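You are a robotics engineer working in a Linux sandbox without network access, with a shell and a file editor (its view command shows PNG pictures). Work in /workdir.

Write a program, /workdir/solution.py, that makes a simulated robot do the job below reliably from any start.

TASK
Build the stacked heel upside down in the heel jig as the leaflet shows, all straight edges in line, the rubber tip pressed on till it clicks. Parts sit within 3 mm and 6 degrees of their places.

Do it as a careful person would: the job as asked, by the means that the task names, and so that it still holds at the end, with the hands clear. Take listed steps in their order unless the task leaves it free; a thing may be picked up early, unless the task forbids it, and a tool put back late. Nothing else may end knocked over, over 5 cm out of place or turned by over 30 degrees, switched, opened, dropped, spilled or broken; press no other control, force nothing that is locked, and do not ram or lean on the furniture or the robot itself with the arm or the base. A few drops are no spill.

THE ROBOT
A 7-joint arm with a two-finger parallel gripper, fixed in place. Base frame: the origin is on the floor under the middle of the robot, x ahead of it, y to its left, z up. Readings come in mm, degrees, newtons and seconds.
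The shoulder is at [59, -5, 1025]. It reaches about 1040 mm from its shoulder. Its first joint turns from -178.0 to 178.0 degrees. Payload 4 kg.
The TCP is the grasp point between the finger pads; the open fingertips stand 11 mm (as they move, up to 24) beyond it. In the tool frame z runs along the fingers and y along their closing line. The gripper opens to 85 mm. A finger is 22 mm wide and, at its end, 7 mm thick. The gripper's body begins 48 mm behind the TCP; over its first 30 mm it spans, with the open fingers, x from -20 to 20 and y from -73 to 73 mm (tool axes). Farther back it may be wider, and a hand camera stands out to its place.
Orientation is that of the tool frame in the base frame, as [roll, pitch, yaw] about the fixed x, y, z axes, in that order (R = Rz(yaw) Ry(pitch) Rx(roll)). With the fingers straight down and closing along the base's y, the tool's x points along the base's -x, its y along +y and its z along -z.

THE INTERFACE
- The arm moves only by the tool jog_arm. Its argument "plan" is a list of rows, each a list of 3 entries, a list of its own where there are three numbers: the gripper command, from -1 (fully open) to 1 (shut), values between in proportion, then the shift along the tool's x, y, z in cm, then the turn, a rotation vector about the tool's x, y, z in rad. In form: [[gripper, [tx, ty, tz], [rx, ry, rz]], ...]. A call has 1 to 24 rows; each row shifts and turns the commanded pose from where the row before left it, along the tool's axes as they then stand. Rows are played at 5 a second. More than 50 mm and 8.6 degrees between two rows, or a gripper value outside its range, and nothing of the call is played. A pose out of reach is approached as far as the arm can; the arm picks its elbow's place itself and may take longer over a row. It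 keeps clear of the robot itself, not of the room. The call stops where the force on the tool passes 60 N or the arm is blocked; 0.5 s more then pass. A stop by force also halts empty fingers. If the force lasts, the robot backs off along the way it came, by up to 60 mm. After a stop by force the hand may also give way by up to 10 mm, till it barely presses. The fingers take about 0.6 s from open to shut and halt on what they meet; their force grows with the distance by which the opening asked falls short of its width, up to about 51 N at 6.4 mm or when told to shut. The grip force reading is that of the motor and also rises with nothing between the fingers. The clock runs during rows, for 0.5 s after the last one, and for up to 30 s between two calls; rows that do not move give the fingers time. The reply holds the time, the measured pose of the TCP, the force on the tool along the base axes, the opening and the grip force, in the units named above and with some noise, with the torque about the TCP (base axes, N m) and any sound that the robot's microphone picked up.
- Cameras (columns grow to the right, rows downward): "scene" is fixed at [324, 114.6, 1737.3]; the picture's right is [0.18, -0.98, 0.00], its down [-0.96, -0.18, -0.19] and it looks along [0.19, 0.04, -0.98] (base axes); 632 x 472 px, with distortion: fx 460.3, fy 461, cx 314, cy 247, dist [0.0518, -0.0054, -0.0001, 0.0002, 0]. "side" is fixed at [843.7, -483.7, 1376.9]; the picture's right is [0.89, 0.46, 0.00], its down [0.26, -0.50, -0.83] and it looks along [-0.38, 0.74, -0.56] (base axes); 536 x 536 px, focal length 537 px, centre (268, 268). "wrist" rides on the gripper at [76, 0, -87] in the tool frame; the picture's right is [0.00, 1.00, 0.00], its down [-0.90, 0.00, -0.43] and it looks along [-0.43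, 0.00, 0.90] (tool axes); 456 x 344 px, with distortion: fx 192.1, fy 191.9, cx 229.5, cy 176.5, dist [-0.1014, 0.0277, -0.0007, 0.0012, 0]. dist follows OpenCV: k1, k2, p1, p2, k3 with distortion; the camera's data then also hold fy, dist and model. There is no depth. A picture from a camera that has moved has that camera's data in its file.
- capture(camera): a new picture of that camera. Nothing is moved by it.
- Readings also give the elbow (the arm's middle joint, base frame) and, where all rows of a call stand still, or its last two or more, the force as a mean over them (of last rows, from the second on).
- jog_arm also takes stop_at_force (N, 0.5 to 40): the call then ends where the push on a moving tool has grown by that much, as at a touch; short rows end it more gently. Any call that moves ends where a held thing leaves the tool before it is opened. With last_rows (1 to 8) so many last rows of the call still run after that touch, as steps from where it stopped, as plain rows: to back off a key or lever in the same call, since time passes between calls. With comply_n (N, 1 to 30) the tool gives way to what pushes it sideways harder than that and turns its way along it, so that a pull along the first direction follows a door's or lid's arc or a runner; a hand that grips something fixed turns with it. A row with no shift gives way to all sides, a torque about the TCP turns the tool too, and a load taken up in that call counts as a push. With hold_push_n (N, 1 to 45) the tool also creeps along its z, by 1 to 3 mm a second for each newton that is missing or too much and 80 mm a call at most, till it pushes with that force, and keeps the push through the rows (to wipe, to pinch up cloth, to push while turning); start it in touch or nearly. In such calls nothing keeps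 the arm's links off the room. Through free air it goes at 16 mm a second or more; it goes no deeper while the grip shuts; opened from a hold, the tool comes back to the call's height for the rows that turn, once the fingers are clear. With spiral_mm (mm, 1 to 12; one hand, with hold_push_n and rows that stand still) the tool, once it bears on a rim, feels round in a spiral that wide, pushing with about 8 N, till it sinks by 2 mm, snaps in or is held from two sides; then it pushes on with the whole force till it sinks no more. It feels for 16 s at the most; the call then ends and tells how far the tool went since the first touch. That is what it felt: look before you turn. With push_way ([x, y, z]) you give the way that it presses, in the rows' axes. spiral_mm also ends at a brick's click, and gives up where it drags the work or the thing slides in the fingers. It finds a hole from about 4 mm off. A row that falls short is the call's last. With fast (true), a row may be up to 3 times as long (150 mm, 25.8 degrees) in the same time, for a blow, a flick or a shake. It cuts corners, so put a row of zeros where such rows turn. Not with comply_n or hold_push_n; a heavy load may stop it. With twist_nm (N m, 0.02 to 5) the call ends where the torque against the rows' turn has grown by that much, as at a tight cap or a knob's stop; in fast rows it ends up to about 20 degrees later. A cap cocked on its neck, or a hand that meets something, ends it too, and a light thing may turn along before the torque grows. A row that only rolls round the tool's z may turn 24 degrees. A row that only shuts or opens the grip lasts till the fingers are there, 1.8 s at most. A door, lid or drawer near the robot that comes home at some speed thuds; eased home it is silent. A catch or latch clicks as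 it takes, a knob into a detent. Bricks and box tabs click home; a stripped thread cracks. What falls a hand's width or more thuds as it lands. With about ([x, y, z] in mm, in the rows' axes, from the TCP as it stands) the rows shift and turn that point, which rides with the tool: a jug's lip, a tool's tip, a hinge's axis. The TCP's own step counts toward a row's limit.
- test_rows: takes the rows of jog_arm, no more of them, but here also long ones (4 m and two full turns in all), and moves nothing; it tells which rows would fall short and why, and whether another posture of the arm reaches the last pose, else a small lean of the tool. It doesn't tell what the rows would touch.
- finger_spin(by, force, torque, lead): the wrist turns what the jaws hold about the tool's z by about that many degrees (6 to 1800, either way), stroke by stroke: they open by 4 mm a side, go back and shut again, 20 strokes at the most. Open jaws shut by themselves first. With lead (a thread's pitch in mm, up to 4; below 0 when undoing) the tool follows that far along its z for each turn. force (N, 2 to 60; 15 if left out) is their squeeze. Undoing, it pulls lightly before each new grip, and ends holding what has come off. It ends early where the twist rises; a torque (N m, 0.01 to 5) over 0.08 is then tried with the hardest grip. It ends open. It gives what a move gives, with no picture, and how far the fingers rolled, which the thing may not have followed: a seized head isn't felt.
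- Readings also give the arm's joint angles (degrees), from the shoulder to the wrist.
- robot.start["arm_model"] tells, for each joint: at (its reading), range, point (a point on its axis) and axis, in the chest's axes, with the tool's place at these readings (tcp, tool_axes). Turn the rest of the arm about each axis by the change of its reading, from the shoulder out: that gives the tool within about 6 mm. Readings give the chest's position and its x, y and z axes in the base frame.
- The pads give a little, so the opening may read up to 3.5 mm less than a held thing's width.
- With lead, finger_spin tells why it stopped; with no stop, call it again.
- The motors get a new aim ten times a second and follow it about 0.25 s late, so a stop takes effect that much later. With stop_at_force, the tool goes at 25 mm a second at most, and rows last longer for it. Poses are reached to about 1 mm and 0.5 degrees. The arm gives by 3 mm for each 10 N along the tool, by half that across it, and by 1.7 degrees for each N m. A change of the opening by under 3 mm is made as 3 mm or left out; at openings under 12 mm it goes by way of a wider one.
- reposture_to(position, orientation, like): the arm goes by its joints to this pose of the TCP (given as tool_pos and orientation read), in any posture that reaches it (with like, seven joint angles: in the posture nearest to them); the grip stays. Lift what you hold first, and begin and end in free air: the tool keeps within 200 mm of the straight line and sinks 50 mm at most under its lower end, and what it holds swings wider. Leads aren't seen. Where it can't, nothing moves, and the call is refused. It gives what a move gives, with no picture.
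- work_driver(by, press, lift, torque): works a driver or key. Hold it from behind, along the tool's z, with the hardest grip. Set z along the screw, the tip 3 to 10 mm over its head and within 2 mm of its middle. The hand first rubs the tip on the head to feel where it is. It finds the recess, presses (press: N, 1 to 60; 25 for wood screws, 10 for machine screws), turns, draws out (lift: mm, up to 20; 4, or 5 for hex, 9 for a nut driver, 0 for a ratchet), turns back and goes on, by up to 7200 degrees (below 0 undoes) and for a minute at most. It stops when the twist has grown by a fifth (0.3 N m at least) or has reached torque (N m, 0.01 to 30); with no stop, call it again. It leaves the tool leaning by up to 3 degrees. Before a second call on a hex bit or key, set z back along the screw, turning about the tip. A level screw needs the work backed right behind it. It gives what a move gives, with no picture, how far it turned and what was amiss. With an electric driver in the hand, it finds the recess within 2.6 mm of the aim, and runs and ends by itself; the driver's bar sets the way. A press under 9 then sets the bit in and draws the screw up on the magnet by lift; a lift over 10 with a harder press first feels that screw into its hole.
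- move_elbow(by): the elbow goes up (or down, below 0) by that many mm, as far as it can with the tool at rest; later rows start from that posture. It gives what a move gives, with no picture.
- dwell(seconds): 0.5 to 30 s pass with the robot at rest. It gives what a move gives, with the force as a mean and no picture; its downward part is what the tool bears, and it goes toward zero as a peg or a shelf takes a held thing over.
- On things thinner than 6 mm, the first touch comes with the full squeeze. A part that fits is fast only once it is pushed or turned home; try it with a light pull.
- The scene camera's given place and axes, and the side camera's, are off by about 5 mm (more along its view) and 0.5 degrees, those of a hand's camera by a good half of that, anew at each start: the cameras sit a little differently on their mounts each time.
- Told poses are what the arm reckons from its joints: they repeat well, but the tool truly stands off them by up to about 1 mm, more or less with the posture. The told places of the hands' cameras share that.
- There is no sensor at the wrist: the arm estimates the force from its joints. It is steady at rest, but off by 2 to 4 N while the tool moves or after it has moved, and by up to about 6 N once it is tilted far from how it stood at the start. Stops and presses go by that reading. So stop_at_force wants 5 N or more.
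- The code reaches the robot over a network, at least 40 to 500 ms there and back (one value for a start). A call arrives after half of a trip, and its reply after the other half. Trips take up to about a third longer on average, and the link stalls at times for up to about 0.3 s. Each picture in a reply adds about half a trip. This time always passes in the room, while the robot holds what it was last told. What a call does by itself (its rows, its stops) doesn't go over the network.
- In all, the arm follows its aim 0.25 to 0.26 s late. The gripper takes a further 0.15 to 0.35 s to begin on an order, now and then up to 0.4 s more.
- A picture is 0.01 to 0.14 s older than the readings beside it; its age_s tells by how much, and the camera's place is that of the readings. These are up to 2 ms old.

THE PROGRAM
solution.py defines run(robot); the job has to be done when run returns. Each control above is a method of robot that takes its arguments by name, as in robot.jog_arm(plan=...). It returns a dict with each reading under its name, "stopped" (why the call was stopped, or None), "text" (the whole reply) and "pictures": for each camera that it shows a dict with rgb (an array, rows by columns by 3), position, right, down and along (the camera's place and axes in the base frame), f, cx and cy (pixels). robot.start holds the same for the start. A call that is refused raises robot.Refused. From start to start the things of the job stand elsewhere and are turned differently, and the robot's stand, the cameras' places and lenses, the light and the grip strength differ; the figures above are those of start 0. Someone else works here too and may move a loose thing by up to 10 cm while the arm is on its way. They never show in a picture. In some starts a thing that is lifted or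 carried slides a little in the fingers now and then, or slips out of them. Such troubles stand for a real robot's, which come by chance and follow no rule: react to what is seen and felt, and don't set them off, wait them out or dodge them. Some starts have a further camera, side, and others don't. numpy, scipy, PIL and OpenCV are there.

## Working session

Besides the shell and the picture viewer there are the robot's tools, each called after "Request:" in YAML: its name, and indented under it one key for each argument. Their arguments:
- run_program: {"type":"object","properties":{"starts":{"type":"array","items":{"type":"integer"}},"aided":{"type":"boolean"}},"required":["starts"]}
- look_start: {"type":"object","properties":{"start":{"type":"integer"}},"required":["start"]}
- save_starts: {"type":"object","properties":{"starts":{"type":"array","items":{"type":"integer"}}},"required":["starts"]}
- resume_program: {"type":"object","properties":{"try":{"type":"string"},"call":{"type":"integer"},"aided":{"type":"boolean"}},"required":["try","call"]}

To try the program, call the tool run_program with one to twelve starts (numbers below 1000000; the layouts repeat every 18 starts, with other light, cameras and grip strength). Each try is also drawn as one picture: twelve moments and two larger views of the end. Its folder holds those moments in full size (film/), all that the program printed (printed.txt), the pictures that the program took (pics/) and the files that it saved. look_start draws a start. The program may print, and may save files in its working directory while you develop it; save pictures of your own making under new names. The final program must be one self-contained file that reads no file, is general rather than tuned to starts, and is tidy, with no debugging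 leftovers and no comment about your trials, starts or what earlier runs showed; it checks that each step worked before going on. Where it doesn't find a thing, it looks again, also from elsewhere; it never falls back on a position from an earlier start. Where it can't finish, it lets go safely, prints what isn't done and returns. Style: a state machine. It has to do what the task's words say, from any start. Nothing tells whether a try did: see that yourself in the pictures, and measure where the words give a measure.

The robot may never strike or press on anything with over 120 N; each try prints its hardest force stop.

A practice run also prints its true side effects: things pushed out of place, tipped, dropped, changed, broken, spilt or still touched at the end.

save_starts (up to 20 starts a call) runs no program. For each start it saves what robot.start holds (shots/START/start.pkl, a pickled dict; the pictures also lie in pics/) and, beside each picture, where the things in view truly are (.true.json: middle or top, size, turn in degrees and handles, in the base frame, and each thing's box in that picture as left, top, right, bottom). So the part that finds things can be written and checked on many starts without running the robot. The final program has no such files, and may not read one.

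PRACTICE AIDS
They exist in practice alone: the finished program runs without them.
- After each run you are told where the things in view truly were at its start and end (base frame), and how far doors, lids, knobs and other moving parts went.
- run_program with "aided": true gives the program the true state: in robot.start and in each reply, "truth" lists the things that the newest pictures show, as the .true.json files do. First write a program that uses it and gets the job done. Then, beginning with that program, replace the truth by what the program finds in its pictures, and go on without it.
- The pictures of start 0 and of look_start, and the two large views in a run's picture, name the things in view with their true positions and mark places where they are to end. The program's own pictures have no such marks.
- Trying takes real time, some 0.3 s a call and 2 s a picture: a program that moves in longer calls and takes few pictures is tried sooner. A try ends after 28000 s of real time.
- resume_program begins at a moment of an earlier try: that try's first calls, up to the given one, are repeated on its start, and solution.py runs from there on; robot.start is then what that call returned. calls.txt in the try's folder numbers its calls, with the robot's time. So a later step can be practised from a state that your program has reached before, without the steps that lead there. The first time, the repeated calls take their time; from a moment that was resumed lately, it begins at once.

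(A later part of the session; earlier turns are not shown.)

```bash
cd /workdir && wc -l src/*.py && cat build.sh && cat src/a_geometry.py
```

```text
  276 src/a_geometry.py
  410 src/b_vision.py
  183 src/c_arm.py
  198 src/d_bench.py
  440 src/e_job.py
   60 src/z_dev.py
 1567 total
#!/bin/bash
cd /workdir
if [ "$1" = final ]; then cat src/[a-y]_*.py | grep -v '# DEV$' > solution.py; else cat src/*.py > solution.py; fi
python -c "import ast;ast.parse(open('solution.py').read())" && wc -l solution.py
"""Builds the stacked heel upside down in its jig: seat, five lifts, rubber tip.

Lengths are in mm and angles in degrees. A pose is a 4 x 4 matrix in the base frame. The frame of
a part has its origin on its underside, midway between its holes, with y toward the round end.
"""
import itertools
from dataclasses import dataclass
from enum import Enum, auto

import cv2
import numpy as np
from scipy import ndimage
from scipy.optimize import least_squares, linear_sum_assignment
from scipy.spatial.transform import Rotation

# ------------------------------------------------------------------ the things of the job

BENCH_HEIGHT = 740.0                # first guess only: the fingers feel for the true height
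PIN_LINE, WAIST = 24.0, 26.0        # from the straight edge to the holes and to the widest place
PIN_X, PIN_RADIUS, PIN_TOP, HOLE_RADIUS = 11.0, 3.1, 58.0, 4.25
PLATE_TOP, POCKET_FLOOR, POCKET_PLAY = 17.0, 12.0, 1.9
PLATE_HALF, EAR_END, EAR_HALF, EAR_TOP = (54.3, 49.1), 74.0, 12.0, 8.0


@dataclass(frozen=True)
class Part:
    name: str
    width: float
    height: float
    colour: tuple                   # log(R/G), log(B/G), log(brightness), relative to the bench

    @property
    def length(self):
        return self.width + 2

    @property
    def middle(self):
        return np.array([0.0, self.length / 2 - PIN_LINE, 0.0])

    @property
    def core(self):
        return self.middle + [0, 0, self.height / 2]


SEAT = Part("heel seat", 58, 14, (0.25, -0.29, -0.24))
TIP = Part("rubber tip", 46, 10, (0.04, -0.01, -1.05))
LEAFLET_ORDER = (
    SEAT,
    Part("brown lift", 56, 8, (0.29, -0.15, -0.58)),
    Part("cream lift", 54, 8, (0.04, -0.08, 0.20)),
    Part("red lift", 52, 8, (0.77, 0.01, -0.50)),
    Part("tan lift", 50, 8, (0.19, -0.26, -0.05)),
    Part("blue lift", 48, 8, (-0.18, 0.35, -0.45)),
    TIP,
)


def stack_height(count):
    """The height of the top of the first parts over the seat's underside."""
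    return sum(part.height for part in LEAFLET_ORDER[:count])


# ------------------------------------------------------------------ poses


def make_pose(position, angles=(0, 0, 0)):
    pose = np.eye(4)
    pose[:3, :3] = Rotation.from_euler("xyz", angles, degrees=True).as_matrix()
    pose[:3, 3] = position
    return pose


def twist(six):
    """The small motion given by a shift and a rotation vector."""
    pose = np.eye(4)
    pose[:3, :3] = cv2.Rodrigues(np.radians(np.asarray(six[3:], float)))[0]
    pose[:3, 3] = six[:3]
    return pose


def untwist(pose):
    return np.r_[pose[:3, 3], Rotation.from_matrix(pose[:3, :3]).as_rotvec(degrees=True)]


def shifted(pose, by):
    pose = pose.copy()
    pose[:3, 3] += by
    return pose


def raised(pose, by):
    return shifted(pose, (0, 0, by))


def apply(pose, points):
    return np.asarray(points, float) @ pose[:3, :3].T + pose[:3, 3]


def inv(pose):
    return np.linalg.inv(pose)


def yaw_of(pose):
    return np.degrees(np.arctan2(pose[1, 0], pose[0, 0]))


def tilt_of(pose):
    return np.degrees(np.arccos(np.clip(pose[2, 2], -1, 1)))


def turned_over(part, pose):
    return pose @ twist([0, 0, part.height, 0, 180, 0])


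def wrap(angle):
    return (angle + 180) % 360 - 180


def heading(yaw):
    return np.array([np.cos(np.radians(yaw)), np.sin(np.radians(yaw)), 0.0])


def gap(a, b):
    """The level distance between two poses."""
    return np.hypot(*(a[:2, 3] - b[:2, 3]))


def at_height(points, z):
    return np.c_[points, np.broadcast_to(z, len(points))]


# ------------------------------------------------------------------ shapes and their visible edges


def heel_polygon(width, grown=0.0):
    half, length = width / 2, width + 2
    arc = np.linspace(0, np.pi, 41)
    corner = 0.94 * half + grown
    back = np.c_[(half + grown) * np.cos(arc), WAIST + (length - WAIST + grown) * np.sin(arc)]
    return np.r_[[[-corner, -grown], [corner, -grown]], back] - [0, PIN_LINE]


def box_polygon(half_x, half_y):
    return np.array([[-1, -1], [1, -1], [1, 1], [-1, 1]]) * [half_x, half_y]


def along_polygon(polygon, spacing, corner_gap=1.5):
    """Evenly spaced points of an anticlockwise polygon, away from corners, with outward normals."""
    steps = np.roll(polygon, -1, 0) - polygon
    lengths = np.linalg.norm(steps, axis=1)
    ways = steps / lengths[:, None]
    begins = np.r_[0, np.cumsum(lengths)]
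    run = np.arange(spacing / 2, begins[-1], spacing)
    side = np.searchsorted(begins, run, "right") - 1
    points = polygon[side] + ways[side] * (run - begins[side])[:, None]
    corners = polygon[(ways * np.roll(ways, 1, 0)).sum(1) < 0.7]
    keep = np.linalg.norm(points[:, None] - corners, axis=2).min(1, initial=np.inf) > corner_gap
    return points[keep], (ways[side][:, ::-1] * [1, -1])[keep]


def pin_circles(radius, count=12):
    angle = np.arange(count) * 2 * np.pi / count
    normals = np.tile(np.c_[np.cos(angle), np.sin(angle)], (2, 1))
    return np.repeat([[-PIN_X, 0], [PIN_X, 0]], count, 0) + radius * normals, normals


def level_edge(points, normals, z, weight):
    """Rows of [point, tangent, weight], the form in which every shape gives its edges."""
    tangents = at_height(normals[:, ::-1] * [-1, 1], 0)
    return np.c_[at_height(points, z), tangents, np.broadcast_to(weight, len(points))]


def pin_edges(eye, lowest):
    """The rims and the flanks of the seat's pins, from the height `lowest` up."""
    rows = [level_edge(*pin_circles(PIN_RADIUS), PIN_TOP - 0.3, 1.0)]
    for x in (-PIN_X, PIN_X):
        sight = np.array([x, 0]) - eye[:2]
        if np.hypot(*sight) > 0.2 * (eye[2] - PIN_TOP):
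            across = sight[::-1] * [-1, 1] / np.hypot(*sight) * PIN_RADIUS
            for z, side in itertools.product(np.arange(PIN_TOP - 3, lowest + 3, -6), (-1, 1)):
                rows.append([[x + side * across[0], side * across[1], z, 0, 0, 1, 1.0]])
    return np.vstack(rows)


class PartShape:
    def __init__(self, part, threaded=False):
        self.part, self.threaded = part, threaded
        self.middle = part.middle
        self.points, self.normals = along_polygon(heel_polygon(part.width), 2.0)

    def edges(self, eye, focal):
        """The edges seen from `eye`. A wall that shows as a sliver gives a doubtful edge."""
        part, points, normals = self.part, self.points, self.normals
        sight = eye - at_height(points, part.height)
        wall = focal * part.height * (sight[:, :2] * normals).sum(1) / (sight ** 2).sum(1)
        weights = np.where((wall > 0.5) & (wall < 3.5) & (part is not TIP), 0.3, 1.0)
        rows = []
        for z, face_shows in ((part.height, eye[2] > part.height), (0, eye[2] < 0)):
            rows.append(level_edge(points, normals, z, weights)[(wall > 0) != face_shows])
            if face_shows and part not in (SEAT, TIP) and not self.threaded:
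                rows.append(level_edge(*pin_circles(HOLE_RADIUS), z, 0.7))
        if part is SEAT:
            rows.append(pin_edges(eye, part.height) * [1, 1, 1, 1, 1, 1, 0.5])
        return np.vstack(rows)


class PinShape:
    middle = np.zeros(3)

    def __init__(self, covered):
        self.covered = covered

    def edges(self, eye, focal):
        return pin_edges(eye, self.covered)


class HeldShape:
    """A part at the pose `gripped` in the tool frame, so that it slides along the tool's axes."""

    def __init__(self, part, gripped):
        self.shape, self.gripped = PartShape(part), gripped
        self.middle = apply(gripped, part.middle)

    def edges(self, eye, focal):
        rows = self.shape.edges(apply(inv(self.gripped), eye), focal)
        return np.c_[apply(self.gripped, rows[:, :3]), rows[:, 3:6] @ self.gripped[:3, :3].T, rows[:, 6]]


class JigShape:
    middle = np.zeros(3)

    def __init__(self):
        self.pocket = along_polygon(heel_polygon(SEAT.width, POCKET_PLAY), 3.0)
        self.plate = along_polygon(box_polygon(*PLATE_HALF), 5.0, corner_gap=10.0)

    def edges(self, eye, focal):
        """The rims that hide what lies behind them count most."""
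        rows = []
        for (points, normals), outward in ((self.pocket, -1), (self.plate, 1)):
            facing = outward * ((eye[:2] - points) * normals).sum(1) > 0
            rows.append(level_edge(points, normals, PLATE_TOP, np.where(facing, 0.6, 1.0)))
        return np.vstack(rows)


def finger_reach(opening):
    """How far the fingertips stand beyond the TCP: they swing on links as the gripper shuts."""
    return np.sqrt(57.5 ** 2 - (opening / 2 - 5.5) ** 2) - 33.0


def finger_drop(pose, opening):
    """How far the lowest corner of the fingertips lies under the TCP."""
    down = -pose[2, :3]
    return finger_reach(opening) * down[2] + 11 * abs(down[0]) + opening / 2 * abs(down[1])


def box_points(x, y, z, spacing):
    runs = [np.linspace(low, high, int((high - low) / spacing) + 2) for low, high in (x, y, z)]
    return np.array(list(itertools.product(*runs)))


def hand_points(opening):
    """Points that fill the hand, in the tool frame: fingers, links, body, wrist and cameras."""
    half, tip = opening / 2, finger_reach(opening)
    side = np.vstack([box_points((-11, 11), (half, half + 7.5), (tip - 37, tip), 4),
                      box_points((-20, 20), (half, half + 22), (-48, tip - 37), 8),
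                      box_points((-22, 22), (0, 75), (-80, -46), 12),
                      box_points((-60, 46), (0, 46), (-220, -74), 20),
                      box_points((46, 98), (0, 18), (-120, -74), 12),
                      box_points((46, 88), (0, 52), (-150, -120), 15)])
    return np.vstack([side, side * [1, -1, 1]])


def part_points(part):
    rim = along_polygon(heel_polygon(part.width), 4.0, corner_gap=0)[0]
    pins = [at_height(pin_circles(PIN_RADIUS, 4)[0], PIN_TOP)] if part is SEAT else []
    return np.vstack([at_height(rim, 0), at_height(rim, part.height), *pins])
```

```bash
cd /workdir && cat src/b_vision.py
```

```text
# ------------------------------------------------------------------ pictures


class View:
    """A picture and its camera. `mount` corrects the told place of the camera. For the hand's
    camera, `tool` and `opening` tell where the gripper is in the way."""

    def __init__(self, picture, mount=None, tool=None, opening=None):
        self.told = np.eye(4)
        self.told[:3] = np.array([picture[key] for key in ("right", "down", "along", "position")]).T
        self.pose = self.told if mount is None else self.told @ mount
        self.focal = np.array([picture["f"], picture.get("fy", picture["f"])], float)
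        self.centre = np.array([picture["cx"], picture["cy"]], float)
        self.lens = np.asarray(picture.get("dist", np.zeros(5)), float)
        self.tool, self.opening = tool, opening
        self.image = cv2.GaussianBlur(np.asarray(picture["rgb"], np.float32), (0, 0), 0.6)
        self.tensor = structure_tensor(self.image)
        self.clear = np.pad(np.ones(np.subtract(self.image.shape[:2], 8), np.uint8), 4)

    def cover(self, points):
        """Marks what lies behind these points as out of sight."""
        hull = cv2.convexHull(np.round(self.project(points)).astype(np.int32))
        cv2.fillConvexPoly(self.clear, hull, 0)
        cv2.polylines(self.clear, [hull], True, 0, 7)

    @property
    def eye(self):
        return self.pose[:3, 3]

    def project(self, points, pose=None):
        pose = self.pose if pose is None else pose
        seen = (points - pose[:3, 3]) @ pose[:3, :3]
        depth = np.maximum(seen[..., 2], 1e-3)
        x, y = np.clip(seen[..., 0] / depth, -2, 2), np.clip(seen[..., 1] / depth, -2, 2)
        k1, k2, p1, p2, k3 = self.lens
        r2 = x * x + y * y
        gain = 1 + r2 * (k1 + r2 * (k2 + r2 * k3))
        bent = (x * gain + 2 * p1 * x * y + p2 * (r2 + 2 * x * x),
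                y * gain + p1 * (r2 + 2 * y * y) + 2 * p2 * x * y)
        return np.stack(bent, -1) * self.focal + self.centre

    def shows(self, points):
        pixels = np.clip(np.round(self.project(points)), 0, np.subtract(self.clear.shape[::-1], 1))
        shown = self.clear[pixels[..., 1].astype(int), pixels[..., 0].astype(int)] > 0
        if self.tool is not None:
            to_tool = inv(self.tool)
            eye, ends = apply(to_tool, self.eye), apply(to_tool, points)
            for face in (-12.0, 0.0, 12.0):
                share = (eye[0] - face) / np.maximum(eye[0] - ends[..., 0], 1e-6)
                crossing = eye + share[..., None] * (ends - eye)
                aside, ahead = np.abs(crossing[..., 1]) - self.opening / 2, crossing[..., 2]
                fingers = (aside > -1.5) & (ahead < finger_reach(self.opening) + 2)
                links = (aside > -8) & (ahead < -30)
                shown &= (share > 1.1) | ~(fingers | links | (ahead < -46))
        return shown

    def colours(self, points):
        return sample(self.image, self.project(points))

    def normals(self, points, tangents):
        way = self.project(points + 0.1 * tangents) - self.project(points)
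        return way[:, ::-1] * [1, -1] / (np.linalg.norm(way, axis=1, keepdims=True) + 1e-9)

    def edges_of(self, shape, pose):
        """The points, their normals in the picture and their weights, of the edges in sight."""
        rows = shape.edges(apply(inv(pose), self.eye), self.focal[0])
        rows = rows[self.shows(apply(pose, rows[:, :3]))]
        normals = self.normals(apply(pose, rows[:, :3]), rows[:, 3:6] @ pose[:3, :3].T)
        return rows[:, :3], normals, rows[:, 6]


def structure_tensor(image):
    gx, gy = (cv2.Sobel(image, cv2.CV_32F, dx, 1 - dx, scale=1 / 8) for dx in (1, 0))
    tensor = np.dstack([(gx * gx).sum(2), (gx * gy).sum(2), (gy * gy).sum(2)])
    return cv2.GaussianBlur(tensor, (0, 0), 0.7)


def sample(image, pixels, how=cv2.INTER_CUBIC):
    grid = pixels.astype(np.float32).reshape(len(pixels), -1, 2)
    values = cv2.remap(image, grid, None, how, borderMode=cv2.BORDER_REPLICATE)
    return values.reshape(*pixels.shape[:-1], -1)


class Grid:
    """A level square of cells; rows run along the base's y and columns along its x."""

    def __init__(self, centre, half, cell):
        self.corner, self.cell = np.asarray(centre[:2], float) - half, cell
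        run = np.arange(0, 2 * half + cell / 2, cell)
        self.xy = np.stack(np.meshgrid(run, run), -1) + self.corner

    def points(self, z):
        return np.dstack([self.xy, np.full(self.xy.shape[:2], z)])

    def cells(self, points):
        return (points[..., :2] - self.corner) / self.cell

    def fill(self, image, pose, polygon, value):
        corners = np.round(self.cells(apply(pose, at_height(polygon, 0))) * 16).astype(np.int32)
        cv2.fillPoly(image, [corners], value, shift=4)


# ------------------------------------------------------------------ colours


def log_colour(rgb):
    red, green, blue = np.moveaxis(np.log(np.maximum(rgb, 0) + 4), -1, 0)
    return np.stack([red - green, blue - green, (red + green + blue) / 3], -1)


def bench_colour(view, grid, level):
    """The commonest light colour on the grid."""
    points = grid.points(level)
    colours = log_colour(view.colours(points))[view.shows(points)]
    light = colours[colours[:, 2] > np.percentile(colours[:, 2], 90) - 0.7]
    light = light[::1 + len(light) // 4000]
    trials = light[::1 + len(light) // 150]
    alike = (np.abs(light - trials[:, None]) < [0.025, 0.025, 0.2]).all(2)
    return np.median(light[alike[alike.sum(1).argmax()]], 0)


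def colour_distance(part, colour, shading=1.0):
    """Gloss may pale a colour and shadow may darken it, but its hue stays."""
    strength = np.hypot(*part.colour[:2])
    way = np.array(part.colour[:2]) / strength
    hue, light = colour[..., :2] - part.colour[:2], colour[..., 2] - part.colour[2]
    return np.linalg.norm([hue @ way / (0.04 + 0.13 * strength), hue @ [-way[1], way[0]] / 0.035,
                           light / np.where(light > 0, 0.12, 0.28) / shading], axis=0)


def top_colour(view, part, pose):
    x, y = np.meshgrid(np.linspace(-0.38, 0.38, 9), np.linspace(0.12, 0.72, 9))
    spots = np.c_[x.ravel() * part.width, y.ravel() * part.length - PIN_LINE]
    return np.median(log_colour(view.colours(apply(pose, at_height(spots, part.height)))), 0)


# ------------------------------------------------------------------ fitting shapes to edges

FLAT = (20, 20, 0, 0, 0, 20)        # how far a pose may give in a fit: x, y, z and the turns
SLIDE = (10, 2, 2, 0, 4, 4)
ANYHOW = (20, 20, 20, 20, 20, 20)
DEPTH_BIAS = 0.5                    # a held part looks this much farther off than it is
GAMMA = 1.7                         # undone at edges, or blur would make dark things look smaller


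@dataclass
class Fit:
    pose: np.ndarray
    support: float                  # the share of the shape's edges that the picture confirms


def edge_score(tensor, normals):
    """Near 1 on a clear edge with that normal, near 0 or less elsewhere."""
    nx, ny = normals[..., 0], normals[..., 1]
    across = tensor[..., 0] * nx * nx + 2 * tensor[..., 1] * nx * ny + tensor[..., 2] * ny * ny
    total = tensor[..., 0] + tensor[..., 2]
    return np.maximum(2 * across - total, 0) ** 2 / (total + 1e-6) / (total + 8 * np.sqrt(total) + 8)


def search(view, shape, pose, reach, turns):
    """The best of the poses shifted by up to `reach` in their own plane and turned by `turns`."""
    step = 1.2 * np.linalg.norm(view.eye - pose[:3, 3]) / view.focal[0]
    run = np.arange(-np.ceil(reach / step), np.ceil(reach / step) + 1) * step
    shifts = np.array([(x, y, 0) for x in run for y in run]) @ pose[:3, :3].T
    best = (-np.inf, pose)
    for turn in turns:
        trial = pose @ twist([*shape.middle, 0, 0, turn]) @ twist([*-shape.middle, 0, 0, 0])
        points, normals, weights = (each[::2] for each in view.edges_of(shape, trial))
        if len(points) >= 8:
            pixels = view.project(apply(trial, points) + shifts[:, None])
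            scores = edge_score(sample(view.tensor, pixels, cv2.INTER_LINEAR), normals) @ weights
            score = scores.max() / (weights.sum() + 3)
            if score > best[0]:
                best = (score, shifted(trial, shifts[scores.argmax()]))
    return best[1]


def find_edges(view, pixels, normals, gate):
    """For each pixel, the edge within `gate` along its normal, and whether there is one."""
    run = np.arange(-gate - 1.25, gate + 1.3, 0.25)
    line = pixels[:, None] + run[:, None] * normals[:, None]
    side = normals[:, None, ::-1] * [1, -1]
    profile = sum(sample(view.image, line + k * side) for k in (-0.9, 0, 0.9)) / 3
    level = np.maximum(profile.mean(1, keepdims=True), 1)
    profile = level / GAMMA * (np.maximum(profile, 0) / level) ** GAMMA
    slope = np.linalg.norm(profile[:, 8:] - profile[:, :-8], axis=2)
    before, here, after, run = slope[:, :-2], slope[:, 1:-1], slope[:, 2:], run[5:-5]
    peaks = (here >= before) & (here > after) & (here > 9)
    merit = peaks * np.sqrt(here) * np.exp(-0.5 * (run / gate) ** 2)
    best = np.arange(len(pixels)), merit.argmax(1)
    bend = np.minimum(before - 2 * here + after, -1e-6)
    offset = run[best[1]] + 0.25 * np.clip(0.5 * (before - after) / bend, -1, 1)[best]
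    return pixels + offset[:, None] * normals, merit[best] > 0


def match_edges(view, shape, pose, gate):
    points, normals, weights = view.edges_of(shape, pose)
    if len(points) == 0:
        return points, np.zeros((0, 2)), normals, weights, np.zeros(0, bool)
    edges, found = find_edges(view, view.project(apply(pose, points)), normals, gate)
    return points, edges, normals, weights, found


def refine(views, shape, pose, give=FLAT, prior=None, gates=(3.0, 2.0, 1.5, 1.5)):
    """Fits the shape to the pictures' edges; `give` weighs its departure from `prior`."""
    prior = pose if prior is None else prior
    free = np.flatnonzero(give)
    stiffness = np.asarray(give, float)[free] ** -2
    six = untwist(inv(prior) @ pose) * (np.asarray(give) > 0)
    nudges = 0.02 * np.eye(6)[free]

    def misses(values):
        trial = prior @ twist(values)
        return np.concatenate([((view.project(apply(trial, points)) - edges) * normals).sum(1)
                               for view, (points, edges, normals, *_) in zip(views, matches)])

    for gate in gates:
        matches = [match_edges(view, shape, prior @ twist(six), gate) for view in views]
        weights, found = (np.concatenate([match[k] for match in matches]) for k in (3, 4))
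        if found.sum() < 8:
            return Fit(pose, 0.0)
        for _ in range(4):
            miss = misses(six)
            slopes = np.array([(misses(six + nudge) - miss) / 0.02 for nudge in nudges])
            trust = found * weights / (1 + (miss / (0.3 * gate)) ** 2)
            matrix = (slopes * trust) @ slopes.T + np.diag(stiffness)
            six[free] -= np.linalg.solve(matrix, slopes @ (trust * miss) + stiffness * six[free])
    confirmed = found & (np.abs(misses(six)) < 0.8)
    return Fit(prior @ twist(six), weights @ confirmed / (weights.sum() + 3))


def best_fit(fits):
    return max(fits, key=lambda fit: fit.support, default=Fit(None, 0.0))


def track(view, shape, pose, reach, turns, give=FLAT):
    """The fit of a shape that lies within `reach` of the pose."""
    return refine([view], shape, search(view, shape, pose, reach, turns), give)


# ------------------------------------------------------------------ finding things


def outline_scores(view, grid, z, outlines, turn_step):
    """For each cell, how well one of the outlines fits there at the height z, and at which yaw."""
    points = grid.points(z)
    tensor = structure_tensor(view.colours(points)) * view.shows(points)[..., None]
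    total = tensor[..., 0] + tensor[..., 2]
    field = np.dstack([tensor[..., 0] - tensor[..., 2], 2 * tensor[..., 1]])
    field = cv2.GaussianBlur(field / (total + 8 * np.sqrt(total) + 8)[..., None], (0, 0), 0.7)
    scores, yaws = np.full(total.shape, -np.inf), np.zeros(total.shape)
    for (rim, normals), yaw in itertools.product(outlines, range(0, 360, turn_step)):
        turn = make_pose((0, 0, 0), (0, 0, yaw))[:2, :2].T
        half = int(np.linalg.norm(rim, axis=1).max() / grid.cell) + 1
        column, row = np.round(rim @ turn / grid.cell).astype(int).T + half
        nx, ny = (normals @ turn).T
        kernel = np.zeros((2 * half + 1, 2 * half + 1, 2), np.float32)
        np.add.at(kernel, (row, column), np.c_[nx * nx - ny * ny, 2 * nx * ny] / len(rim))
        score = sum(cv2.filter2D(field[..., k], -1, kernel[..., k]) for k in (0, 1))
        yaws[score > scores] = yaw
        scores = np.maximum(scores, score)
    return scores, yaws


def peaks_of(scores, spacing, count):
    cells = np.argwhere((scores == ndimage.maximum_filter(scores, spacing)) & (scores > 0.1))
    return sorted(map(tuple, cells), key=lambda cell: -scores[cell])[:count]


def find_jig(view, grid, bench):
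    """Looks for the jig anywhere on the grid."""
    shape = JigShape()
    outline = [np.r_[pocket, plate] for pocket, plate in zip(shape.pocket, shape.plate)]
    scores, yaws = outline_scores(view, grid, bench + PLATE_TOP, [outline], 5)
    poses = [make_pose([*grid.xy[cell], bench], (0, 0, yaws[cell]))
             for cell in peaks_of(scores, 5, 8)]
    best = best_fit(track(view, shape, pose, 5, (-4, 0, 4)) for pose in poses)
    return best.pose if best.support > 0.6 else None


def likeness(view, part, fit, white):
    """Above 0 where both the outline and the colour are those of the part."""
    off_colour = colour_distance(part, top_colour(view, part, fit.pose) - white)
    return fit.support - 0.5 - 0.02 * off_colour ** 2


def find_parts(view, parts, grid, allowed, level):
    """The poses of those parts that are seen lying flat at the height `level`."""
    points, white = grid.points(level + 8), bench_colour(view, grid, level)
    outlines = [along_polygon(heel_polygon(part.width) - part.middle[:2], 2.0)
                for part in LEAFLET_ORDER[::2]]
    scores, yaws = outline_scores(view, grid, level + 8, outlines, 10)
    cells = peaks_of(scores * allowed, int(60 / grid.cell), 3 * len(parts) + 3)
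    merits, poses = np.zeros((len(parts), len(cells))), {}
    for (i, part), (j, cell) in itertools.product(enumerate(parts), enumerate(cells)):
        middle = make_pose([*points[cell][:2], level], (0, 0, yaws[cell]))
        pose, shape = middle @ make_pose(-part.middle), PartShape(part)
        if colour_distance(part, top_colour(view, part, pose) - white) < 5:
            fit = track(view, shape, pose, 5, range(0, 360, 6))
            merits[i, j], poses[i, j] = max(0, likeness(view, part, fit, white)), fit.pose
    pairs = zip(*linear_sum_assignment(merits, maximize=True))
    return {parts[i]: poses[i, j] for i, j in pairs if merits[i, j] > 0}


def fit_held(view, part, gripped, last):
    """The pose in the tool frame of a part that was at `gripped` and may have slid to `last` or on.

    Apparent size is a poor guide to depth. So unless the part has clearly slid, the fit is moved
    along the line of sight to the depth at which it was gripped.
    """
    pads = make_pose([0, 0, apply(gripped, part.core)[2]])
    shape, prior = HeldShape(part, inv(pads) @ gripped), view.tool @ pads
    guess = view.tool @ last @ inv(gripped) @ pads
    fit = refine([view], shape, guess, SLIDE, prior)
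    if fit.support < 0.8:
        guess = search(view, shape, guess, 12, range(-8, 9, 4))
        fit = best_fit([fit, refine([view], shape, guess, SLIDE, prior)])
    slid = inv(prior) @ fit.pose
    sight = apply(slid, shape.middle) - apply(inv(prior), view.eye)
    sight /= sight @ slid[:3, 2]
    at_depth = shifted(slid, -sight * (slid[:3, 3] @ slid[:3, 2]))
    slid = at_depth if abs(at_depth[0, 3]) < 1.5 else shifted(slid, -sight * DEPTH_BIAS)
    return Fit(pads @ slid @ shape.gripped, fit.support)


def colour_chances(view, part, white):
    """For each pixel, how likely it is to show the part, in whatever light, and nothing else."""
    colours = cv2.GaussianBlur(log_colour(view.image) - white, (0, 0), 0.8)
    odds = {each: np.exp(-colour_distance(each, colours, 2.0) ** 2 / 4) for each in LEAFLET_ORDER}
    grey = np.exp(-(colours[..., :2] ** 2).sum(2) / (4 * 0.03 ** 2)) * (colours[..., 2] > -0.7)
    others = sum(odds.values()) - odds[part]
    return np.float32(odds[part] / (odds[part] + 0.5 * others + grey + 0.03))


def attitudes():
    """Turns that cover every way in which a part with two like faces can lie."""
    turns = [(way, tilt, yaw - way) for tilt in range(0, 91, 15) for yaw in range(0, 360, 15)
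             for way in np.linspace(0, 360, int(1 + 20 * np.sin(np.radians(tilt))), endpoint=False)]
    return Rotation.from_euler("ZXZ", turns, degrees=True).as_matrix()


def find_askew(views, part, grid, level, taken):
    """Looks in several views for a part that may lie at any height and slant, but not at any of
    the places `taken`. Its colour gives rough poses, and its edges decide between them."""
    whites = [bench_colour(view, grid, level) for view in views]
    chances = [colour_chances(view, part, white) for view, white in zip(views, whites)]

    def chance(points):
        return [sample(each, view.project(points), cv2.INTER_LINEAR)[..., 0]
                for view, each in zip(views, chances)]

    def filling(turns, centres):
        """How well the colour fills the outline, and ends there, at each of these poses."""
        shown = np.mean(chance(np.einsum("nij,pj->npi", turns, rings) + centres[:, None]), 0)
        inside, outside = shown.reshape(len(turns), 2, 2, -1).transpose(1, 0, 2, 3)
        return inside.mean((1, 2)) - outside.min(1).mean(1)

    rim, normals = along_polygon(heel_polygon(part.width), 8.0)
    rings = np.vstack([at_height(rim + by * normals, z) - part.core
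                       for by in (-3, 4) for z in (0, part.height)])
    layers = np.array([grid.points(level + z) for z in range(4, 90, 4)])
    volume = np.array([np.prod(chance(layer), 0) ** 0.5 for layer in layers])
    volume = ndimage.gaussian_filter(volume, (1, 12 / grid.cell, 12 / grid.cell), mode="nearest")
    nudges, turns, fits = np.array(list(itertools.product((-6, -3, 0, 3, 6), repeat=3))), attitudes(), []
    for cell in peaks_of(volume.max(0), int(30 / grid.cell), 3):
        centre = layers[(volume[(slice(None), *cell)].argmax(), *cell)]
        rough = []
        for turn in turns[np.argsort(-filling(turns, np.tile(centre, (len(turns), 1))))[:60]]:
            scores = filling(np.tile(turn, (len(nudges), 1, 1)), centre + nudges * [1, 1, 2])
            pose = make_pose(centre + nudges[scores.argmax()] * [1, 1, 2] - turn @ part.core)
            pose[:3, :3] = turn
            rough.append((scores.max(), pose))
        for score, pose in sorted(rough, key=lambda each: -each[0])[:16]:
            for start in (pose, turned_over(part, pose))[:1 + (part is SEAT)] if score > 0.15 else ():
                fit = refine(views, PartShape(part), start, ANYHOW, gates=(6, 5, 4, 3, 2, 1.5))
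                core = apply(fit.pose, part.core)
                if (all(np.linalg.norm(core - place) > 6 for place in taken)
                        and apply(fit.pose, part_points(part))[:, 2].min() > level - 4
                        and filling(fit.pose[None, :3, :3], core[None])[0] > 0.2):
                    fits.append(fit)
    return best_fit(fits)


def fit_mount(views, poses, level):
    """Finds the hand camera's error and the jig's true pose from views of the jig, in each of
    which it seems to be at one of `poses`. The arm may stand a little off in each view."""
    shape = JigShape()
    guess = make_pose([*np.mean([pose[:2, 3] for pose in poses], 0), level], (0, 0, yaw_of(poses[0])))
    spread = np.r_[3, 3, 5, 0.5, 0.5, 0.5, 50, 50, 50, np.full(3 * len(views), 0.4)]
    values = np.zeros(len(spread))

    def unpack(values):
        jig = guess @ twist([*values[6:8], 0, 0, 0, values[8]])
        return twist(values[:6]), jig, [shifted(jig, by) for by in values[9:].reshape(-1, 3)]

    def misses(values):
        mount, _, jigs = unpack(values)
        rows = [values / spread]
        for view, jig, (points, edges, normals, weights, found) in zip(views, jigs, matches):
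            miss = ((view.project(apply(jig, points), view.told @ mount) - edges) * normals).sum(1)
            rows.append(miss / (1 + (miss / 0.4) ** 2) ** 0.25 * weights * found)
        return np.concatenate(rows)

    for _ in range(3):
        matches = [match_edges(view, shape, pose, 2.0) for view, pose in zip(views, poses)]
        values = least_squares(misses, values).x
        mount, jig, poses = unpack(values)
        for view in views:
            view.pose = view.told @ mount
    return mount, jig
```

```bash
cd /workdir && cat src/c_arm.py src/d_bench.py
```

```text
# ------------------------------------------------------------------ the arm

FULL_OPENING = 85.0
UPPER_ARM, FOREARM, WRIST_BEHIND_TCP = 421.0, 314.5, 309.5
WRIST_RANGE, BEND_RANGE, ROLL_RANGE = (290.0, 712.0), 110.0, 165.0
ROW_SHIFT, ROW_TURN, ROWS_PER_CALL = 40.0, 7.5, 24


class Trouble(Exception):
    """A step has not worked; the message says what was seen or felt."""


def tool_pose(position, yaw, lean=0.0):
    """Fingers down and the camera toward `yaw`; `lean` points the fingers that way, too."""
    return make_pose(position, (180, 0, yaw)) @ twist([0, 0, 0, 0, lean, 0])


def between(a, b, share):
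    six = untwist(inv(a) @ b)
    return a @ twist(share * six)


class Arm:
    def __init__(self, robot):
        self.robot, self.reading = robot, robot.start
        joints = np.array(robot.start["arm_model"]["point"]) + robot.start["chest position"]
        self.shoulder = np.r_[joints[0, :2], joints[1, 2]]
        self.aim = self.pose            # the commanded pose, from which the next rows start
        self.opening_asked = min(self.opening, FULL_OPENING)
        self.held_width = None
        self.clicked = False

    @property
    def pose(self):
        return make_pose(self.reading["tool_pos"], self.reading["orientation"])

    @property
    def opening(self):
        return self.reading["opening"]

    @property
    def fingertips(self):
        """The height of the lowest point of the fingers."""
        return self.pose[2, 3] - finger_drop(self.pose, self.opening)

    def wrist(self, pose):
        """The wrist's level distance and bearing from the shoulder, and its height over it."""
        x, y, z = apply(pose, (0, 0, -WRIST_BEHIND_TCP)) - self.shoulder
        return np.hypot(x, y), np.degrees(np.arctan2(y, x)), z

    def roll(self, pose):
        """About how far the last joint is turned at that pose."""
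        return wrap(yaw_of(pose) - self.wrist(pose)[1])

    def reaches(self, pose, spare=0.0):
        """Whether the arm gets there with its elbow up."""
        radius, bearing, height = self.wrist(pose)
        span = np.hypot(radius, height)
        if not WRIST_RANGE[0] + spare < span < WRIST_RANGE[1] - spare:
            return False
        slope = np.arctan2(height, radius) - np.arccos(
            (span ** 2 + FOREARM ** 2 - UPPER_ARM ** 2) / (2 * span * FOREARM))
        forearm = np.cos(slope) * heading(bearing) + [0, 0, np.sin(slope)]
        return (forearm @ pose[:3, 2] > np.cos(np.radians(BEND_RANGE))
                and abs(self.roll(pose)) < ROLL_RANGE - spare / 2)

    def arc_to(self, target):
        """Poses on an arc round the shoulder, turning the way that the last joint can go."""
        start, last_joint = self.aim, self.reading["joint angles"][6]
        first = np.array([*self.wrist(start)[:2], last_joint + wrap(self.roll(start) - last_joint)])
        last = np.array([*self.wrist(target)[:2], self.roll(target)])
        leans = [make_pose((0, 0, 0), (0, 0, -yaw_of(pose))) @ pose for pose in (start, target)]
        poses = []
        for share in np.linspace(0, 1, 25):
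            radius, bearing, roll = first + share * (last - first)
            pose = make_pose((0, 0, 0), (0, 0, bearing + roll)) @ between(*leans, share)
            pose[:3, 3] = self.shoulder + radius * heading(bearing) + WRIST_BEHIND_TCP * pose[:3, 2]
            pose[2, 3] = start[2, 3] + share * (target[2, 3] - start[2, 3])
            poses.append(pose)
        return poses

    def take(self, reply):
        self.reading = reply
        self.clicked |= any(sound in str(reply.get("heard")) for sound in ("snap", "click"))
        if self.held_width is not None and (self.opening < self.held_width / 2
                                            or "left the tool" in str(reply["stopped"])):
            self.held_width, self.aim = None, self.pose
            raise Trouble("the part slipped out of the fingers")

    def play(self, poses, **options):
        """Goes through the poses, one row each. Tells whether the rows ran to their end."""
        grip = 1 - 2 * self.opening_asked / FULL_OPENING
        for first in range(0, len(poses), ROWS_PER_CALL):
            rows = []
            for pose in poses[first:first + ROWS_PER_CALL]:
                six, self.aim = untwist(inv(self.aim) @ pose), pose
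                rows.append([grip, (six[:3] / 10).tolist(), np.radians(six[3:]).tolist()])
            self.take(self.robot.jog_arm(plan=rows, **options))
            if self.reading["stopped"] or "out of reach" in self.reading["text"]:
                self.aim = self.pose
                return False
        return True

    def follow(self, poses):
        """Goes along the poses in free air, in even rows."""
        poses = [self.aim, *poses]
        steps = np.array([untwist(inv(a) @ b) for a, b in zip(poses, poses[1:])])
        rows = np.maximum(np.linalg.norm(steps[:, :3], axis=1) / ROW_SHIFT,
                          np.linalg.norm(steps[:, 3:], axis=1) / ROW_TURN)
        run = np.r_[0, np.cumsum(rows + 1e-6)]
        places = np.interp(np.linspace(0, run[-1], int(run[-1]) + 2)[1:], run, range(len(poses)))
        legs = np.minimum(places.astype(int), len(poses) - 2)
        path = [between(poses[leg], poses[leg + 1], at - leg) for leg, at in zip(legs, places)]
        if not self.play(path) or np.linalg.norm(self.pose[:3, 3] - self.aim[:3, 3]) > 8:
            self.aim = self.pose
            raise Trouble("the arm did not get where it was sent")
        self.aim = between(self.aim, self.pose, 0.4)

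    def move(self, target):
        self.follow([target])

    def feel_down(self, depth, pace=1.5, force=6.0):
        """Goes down until the hand or its load touches something. Tells whether it did."""
        start, slow = self.aim, min(depth, 8.0)
        depths = np.r_[np.linspace(0, depth - slow, int(np.ceil((depth - slow) / 4)) + 1)[1:],
                       np.linspace(depth - slow, depth, int(np.ceil(slow / pace)) + 1)[1:]]
        if self.play([raised(start, -each) for each in depths], stop_at_force=force):
            return False
        self.aim = raised(start, self.pose[2, 3] - start[2, 3])
        return True

    def feel_toward(self, target):
        """Goes slowly to the target, unless the hand touches something on the way."""
        start, rows = self.aim, int(np.linalg.norm(target[:3, 3] - self.aim[:3, 3]) / 3) + 1
        self.play([between(start, target, (row + 1) / rows) for row in range(rows)], stop_at_force=6)

    def push(self, force):
        """Bears on what is under the tool with that force."""
        self.play([self.aim] * 6, hold_push_n=force)

    def ease_off(self):
        """Ends a push, so that the arm does not spring on when the fingers let go."""
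        self.push(5)
        self.aim = raised(self.aim, self.pose[2, 3] - self.aim[2, 3] - 2)

    def raise_elbow(self):
        """Changes to the posture with the elbow up, from which the whole bench is in reach."""
        _, upper_arm, swing, *_ = self.reading["joint angles"]
        if upper_arm < 0 or abs(swing) > 45:
            pose = self.pose
            like = [self.wrist(pose)[1], 20, 0, 90, 0, 70, self.roll(pose)]
            try:
                self.take(self.robot.reposture_to(
                    position=list(self.reading["tool_pos"]), like=[float(angle) for angle in like],
                    orientation=list(self.reading["orientation"])))
            except self.robot.Refused:
                self.take(self.robot.move_elbow(by=300))
            print("repostured", self.reading["joint angles"], self.reading["tool_pos"])  # DEV
            self.aim = self.pose

    def open_to(self, opening):
        self.held_width = None
        if opening != self.opening_asked:
            self.opening_asked = opening
            self.play([self.aim])

    def shut_on(self, width):
        """Tells whether the fingers have closed on something of that width."""
        self.open_to(0.0)
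        self.rest()
        if not width - 6 < self.opening < width + 3:
            return False
        self.held_width = width
        return True

    def rest(self):
        self.take(self.robot.dwell(seconds=0.5))

    def picture(self, camera):
        self.rest()
        return self.robot.capture(camera=camera)["pictures"][camera]


# ------------------------------------------------------------------ the bench and where to grip

SMALL_THING, TALL_THING, LEANING_SLOPE = 32.0, 275.0, 2.0
MARGINS = (8.0, 4.5, 2.5)
HOVER, STAND_BACK = 62.0, 60.0


def disc(radius):
    return cv2.getStructuringElement(cv2.MORPH_ELLIPSE, (2 * round(radius) + 1,) * 2)


def jig_blocks():
    return (box_polygon(EAR_END, EAR_HALF), EAR_TOP + 3), (box_polygon(*PLATE_HALF), PLATE_TOP)


class Bench:
    """What is known of the bench: its height, the jig, the loose parts and other things on it."""

    def __init__(self, level, jig):
        self.level, self.jig = level, jig
        self.grid = Grid(jig[:3, 3], 480, 1.5)
        self.loose = {}
        self.built = []
        self.bare = self.clutter = None

    def off_jig(self, grid):
        x, y, _ = np.moveaxis(np.abs(apply(inv(self.jig), grid.points(self.level))), -1, 0)
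        return (x > PLATE_HALF[0] + 10) | (y > PLATE_HALF[1] + 10)

    def survey(self, view, parts):
        """Finds the bare bench, the loose parts on it and how high everything else may stand."""
        grid, cell = self.grid, self.grid.cell
        points = grid.points(self.level)
        white = bench_colour(view, Grid(self.jig[:3, 3], 250, 4), self.level)
        colours = cv2.GaussianBlur(log_colour(view.colours(points)) - white, (0, 0), 1.2)
        light = colours[..., 2]
        smooth = cv2.morphologyEx(light, cv2.MORPH_GRADIENT, disc(2)) < 0.11
        plain = (np.abs(colours[..., :2]) < 0.04).all(2) & (np.abs(light + 0.2) < 0.4) & smooth
        plain = cv2.morphologyEx(np.uint8(plain & view.shows(points)), cv2.MORPH_OPEN, disc(2))
        labels = ndimage.label(plain)[0]
        near_jig = np.linalg.norm(grid.xy - self.jig[:2, 3], axis=2) < 130
        bare = np.uint8(labels == np.bincount(labels[near_jig], minlength=2)[1:].argmax() + 1)
        top = cv2.morphologyEx(bare, cv2.MORPH_CLOSE, disc(50 / cell))

        coarse = Grid(self.jig[:3, 3], 480, 2.5)
        reach = self.look_up(cv2.dilate(top, disc(30 / cell)), coarse.xy) > 0
        self.loose = find_parts(view, parts, coarse, reach & self.off_jig(coarse), self.level)

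        known = np.zeros_like(bare)
        for pose, polygon, height in self.blocks():
            for z in (0, height):
                grid.fill(known, self.seen_at(view, pose, z), polygon, 1)
        own = cv2.dilate(known, disc(9 / cell))
        bare |= own
        things = cv2.morphologyEx(1 - bare, cv2.MORPH_OPEN, disc(3))
        dark = np.uint8((light < -0.75) | ~view.shows(points))
        floor = cv2.morphologyEx(dark, cv2.MORPH_OPEN, disc(25 / cell))
        things &= 1 - cv2.dilate(floor, disc(12 / cell))
        large = cv2.morphologyEx(things, cv2.MORPH_OPEN, disc(24 / cell))
        labels = ndimage.label(things)[0]
        large = np.uint8(np.isin(labels, labels[large > 0]))
        large = cv2.morphologyEx(large, cv2.MORPH_CLOSE, disc(45 / cell))
        large = cv2.morphologyEx(large, cv2.MORPH_OPEN, disc(24 / cell))
        things |= large & (1 - own)
        slope = ndimage.distance_transform_edt(large) * cell * LEANING_SLOPE
        self.clutter = np.float32(things * np.minimum(SMALL_THING + slope, TALL_THING))
        self.bare = (bare > 0) & (floor == 0)

    def seen_at(self, view, pose, height):
        """Where on the bench a thing shows that stands so high over this pose."""
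        return shifted(pose, (pose[:3, 3] - view.eye) * height / (view.eye[2] - self.level - height))

    def blocks(self, without=None):
        """The pose, outline and height of the things of the job."""
        blocks = [(self.jig, polygon, height) for polygon, height in jig_blocks()]
        for part, pose in self.loose.items():
            if part is not without:
                blocks.append((pose, heel_polygon(part.width), pose[2, 3] - self.level + part.height))
                if part is SEAT:
                    blocks.append((pose, box_polygon(PIN_X + 4, 4), PIN_TOP))
        if self.built:
            blocks.append((self.jig, heel_polygon(SEAT.width), POCKET_FLOOR + PIN_TOP))
        return sorted(blocks, key=lambda block: block[2])

    def relief(self, without=None):
        """The heights over the bench, with everything widened by each of the margins."""
        heights = np.zeros_like(self.clutter)
        for pose, polygon, height in self.blocks(without):
            self.grid.fill(heights, pose, polygon, float(height))
        heights = np.maximum(heights, self.clutter)
        return [cv2.dilate(heights, disc(margin / self.grid.cell)) for margin in MARGINS]

    def look_up(self, image, points):
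        cells = np.clip(np.round(self.grid.cells(points)), 0, len(image) - 1).astype(int)
        return image[cells[..., 1], cells[..., 0]]

    def headroom(self, heights, points):
        """How far these points stay over whatever stands on the bench."""
        under = self.look_up(heights, points)
        return np.min(points[..., 2] - self.level - under, where=under > 0, initial=np.inf)

    def shift(self, by):
        self.grid.corner = self.grid.corner + by[:2]
        self.grid.xy = self.grid.xy + by[:2]
        self.level += by[2]
        self.loose = {part: shifted(pose, by) for part, pose in self.loose.items()}


@dataclass(frozen=True)
class Grasp:
    """A way to hold a part: the tool's turn and lean against it, and the play of the fingers."""
    part: Part
    turn: float
    lean: float
    play: float

    def span(self):
        """The middle and the width of the part between the pads."""
        rim = along_polygon(heel_polygon(self.part.width), 0.5, corner_gap=0)[0]
        along, across = heading(self.turn)[:2], heading(self.turn + 90)[:2]
        reach = rim @ across
        contacts = [rim[np.abs(reach - end) < 0.4].mean(0) for end in (reach.min(), reach.max())]
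        middle = along * np.mean(contacts @ along) + across * (reach.min() + reach.max()) / 2
        return middle, np.ptp(reach)

    @property
    def width(self):
        return self.span()[1]

    @property
    def opening(self):
        return min(self.width + self.play, FULL_OPENING)

    def tool(self, pose):
        """The tool's pose on a part at `pose`. The seat is held above the pocket's rim."""
        middle, width = self.span()
        tool = tool_pose([*middle, 0], self.turn, self.lean)
        clear = PLATE_TOP - POCKET_FLOOR + 2 if self.part is SEAT and not self.lean else 0.8
        tool[:2, 3] -= tool[:2, 2] * finger_reach(width) - tool[:2, 0] * min(self.lean / 5, 6)
        return pose @ raised(tool, clear + finger_drop(tool, width))

    def hover(self, pose):
        return raised(self.tool(pose), HOVER)


def grasp_cost(grasp, pose, bench, relief, arm):
    """Infinite where the hand can't get there. Also tells whether it can go on to the jig."""
    tool = grasp.tool(pose)
    if not (arm.reaches(tool, 4) and arm.reaches(raised(tool, HOVER + 20), 4)):
        return np.inf, False
    points = apply(tool, hand_points(grasp.opening))
    points[:, 2] -= points[:, 2].min() - pose[2, 3]
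    clear = [bench.headroom(heights, points) > 0 for heights in relief]
    if not any(clear):
        return np.inf, False
    over_jig = raised(grasp.tool(bench.jig), 100)
    direct = not grasp.lean and arm.reaches(over_jig, 4)
    cost = ((0, 1.5, 5)[clear.index(True)] + (12 - grasp.play) / 3 + grasp.lean / 10
            + {90: 0, 0: 0.8}.get(grasp.turn % 180, 4) + 8 * (not direct)
            + max(0, abs(arm.roll(tool)) - 120) / 50 + max(0, abs(arm.roll(over_jig)) - 120) / 50
            + 2 * (not arm.reaches(shifted(over_jig, -STAND_BACK * over_jig[:3, 0]))))
    return cost, direct


def plan_grasp(part, pose, bench, arm, favourite=None):
    """The best grasp, and whether it also serves to put the part into the jig."""
    relief, options = bench.relief(without=part), []
    for turn, lean, play in itertools.product(range(0, 360, 45), range(0, 50, 8), (12, 6)):
        grasp = Grasp(part, turn, lean, play)
        cost, direct = grasp_cost(grasp, pose, bench, relief, arm)
        options.append((cost - 1.5 * (grasp == favourite), grasp, direct))
    cost, grasp, direct = min(options, key=lambda option: option[0])
    return (grasp, direct) if np.isfinite(cost) else (None, False)


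def free_spot(part, pose, held, bench, arm):
    """Where to set down a held part so that it can be gripped anew from straight above."""
    relief = bench.relief(without=part)
    room = ndimage.distance_transform_edt(bench.bare & (relief[-1] == 0)) * bench.grid.cell
    spots = bench.grid.xy[::10, ::10].reshape(-1, 2)
    room = bench.look_up(room, spots)
    radius = np.linalg.norm(spots - arm.shoulder[:2], axis=1)
    merit = (np.minimum(room, 70) - np.linalg.norm(spots - pose[:2, 3], axis=1) / 20
             - np.maximum(radius - 620, 0))
    tool = pose @ inv(held)
    grip_turn = yaw_of(tool) - yaw_of(pose)
    for index in np.argsort(-merit)[:150]:
        bearing = np.degrees(np.arctan2(*(spots[index] - arm.shoulder[:2])[::-1]))
        for roll in np.clip(arm.roll(tool), -110, 110) + np.array([0, -40, 40]):
            spot = make_pose([*spots[index], bench.level], (0, 0, bearing + roll - grip_turn))
            there = spot @ inv(held)
            if (room[index] > 42 and arm.reaches(there, 6) and arm.reaches(raised(there, 90), 6)
                    and bench.headroom(relief[0], apply(there, hand_points(FULL_OPENING))) > 0
                    and plan_grasp(part, spot, bench, arm)[1]):
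                return spot
    return None
```

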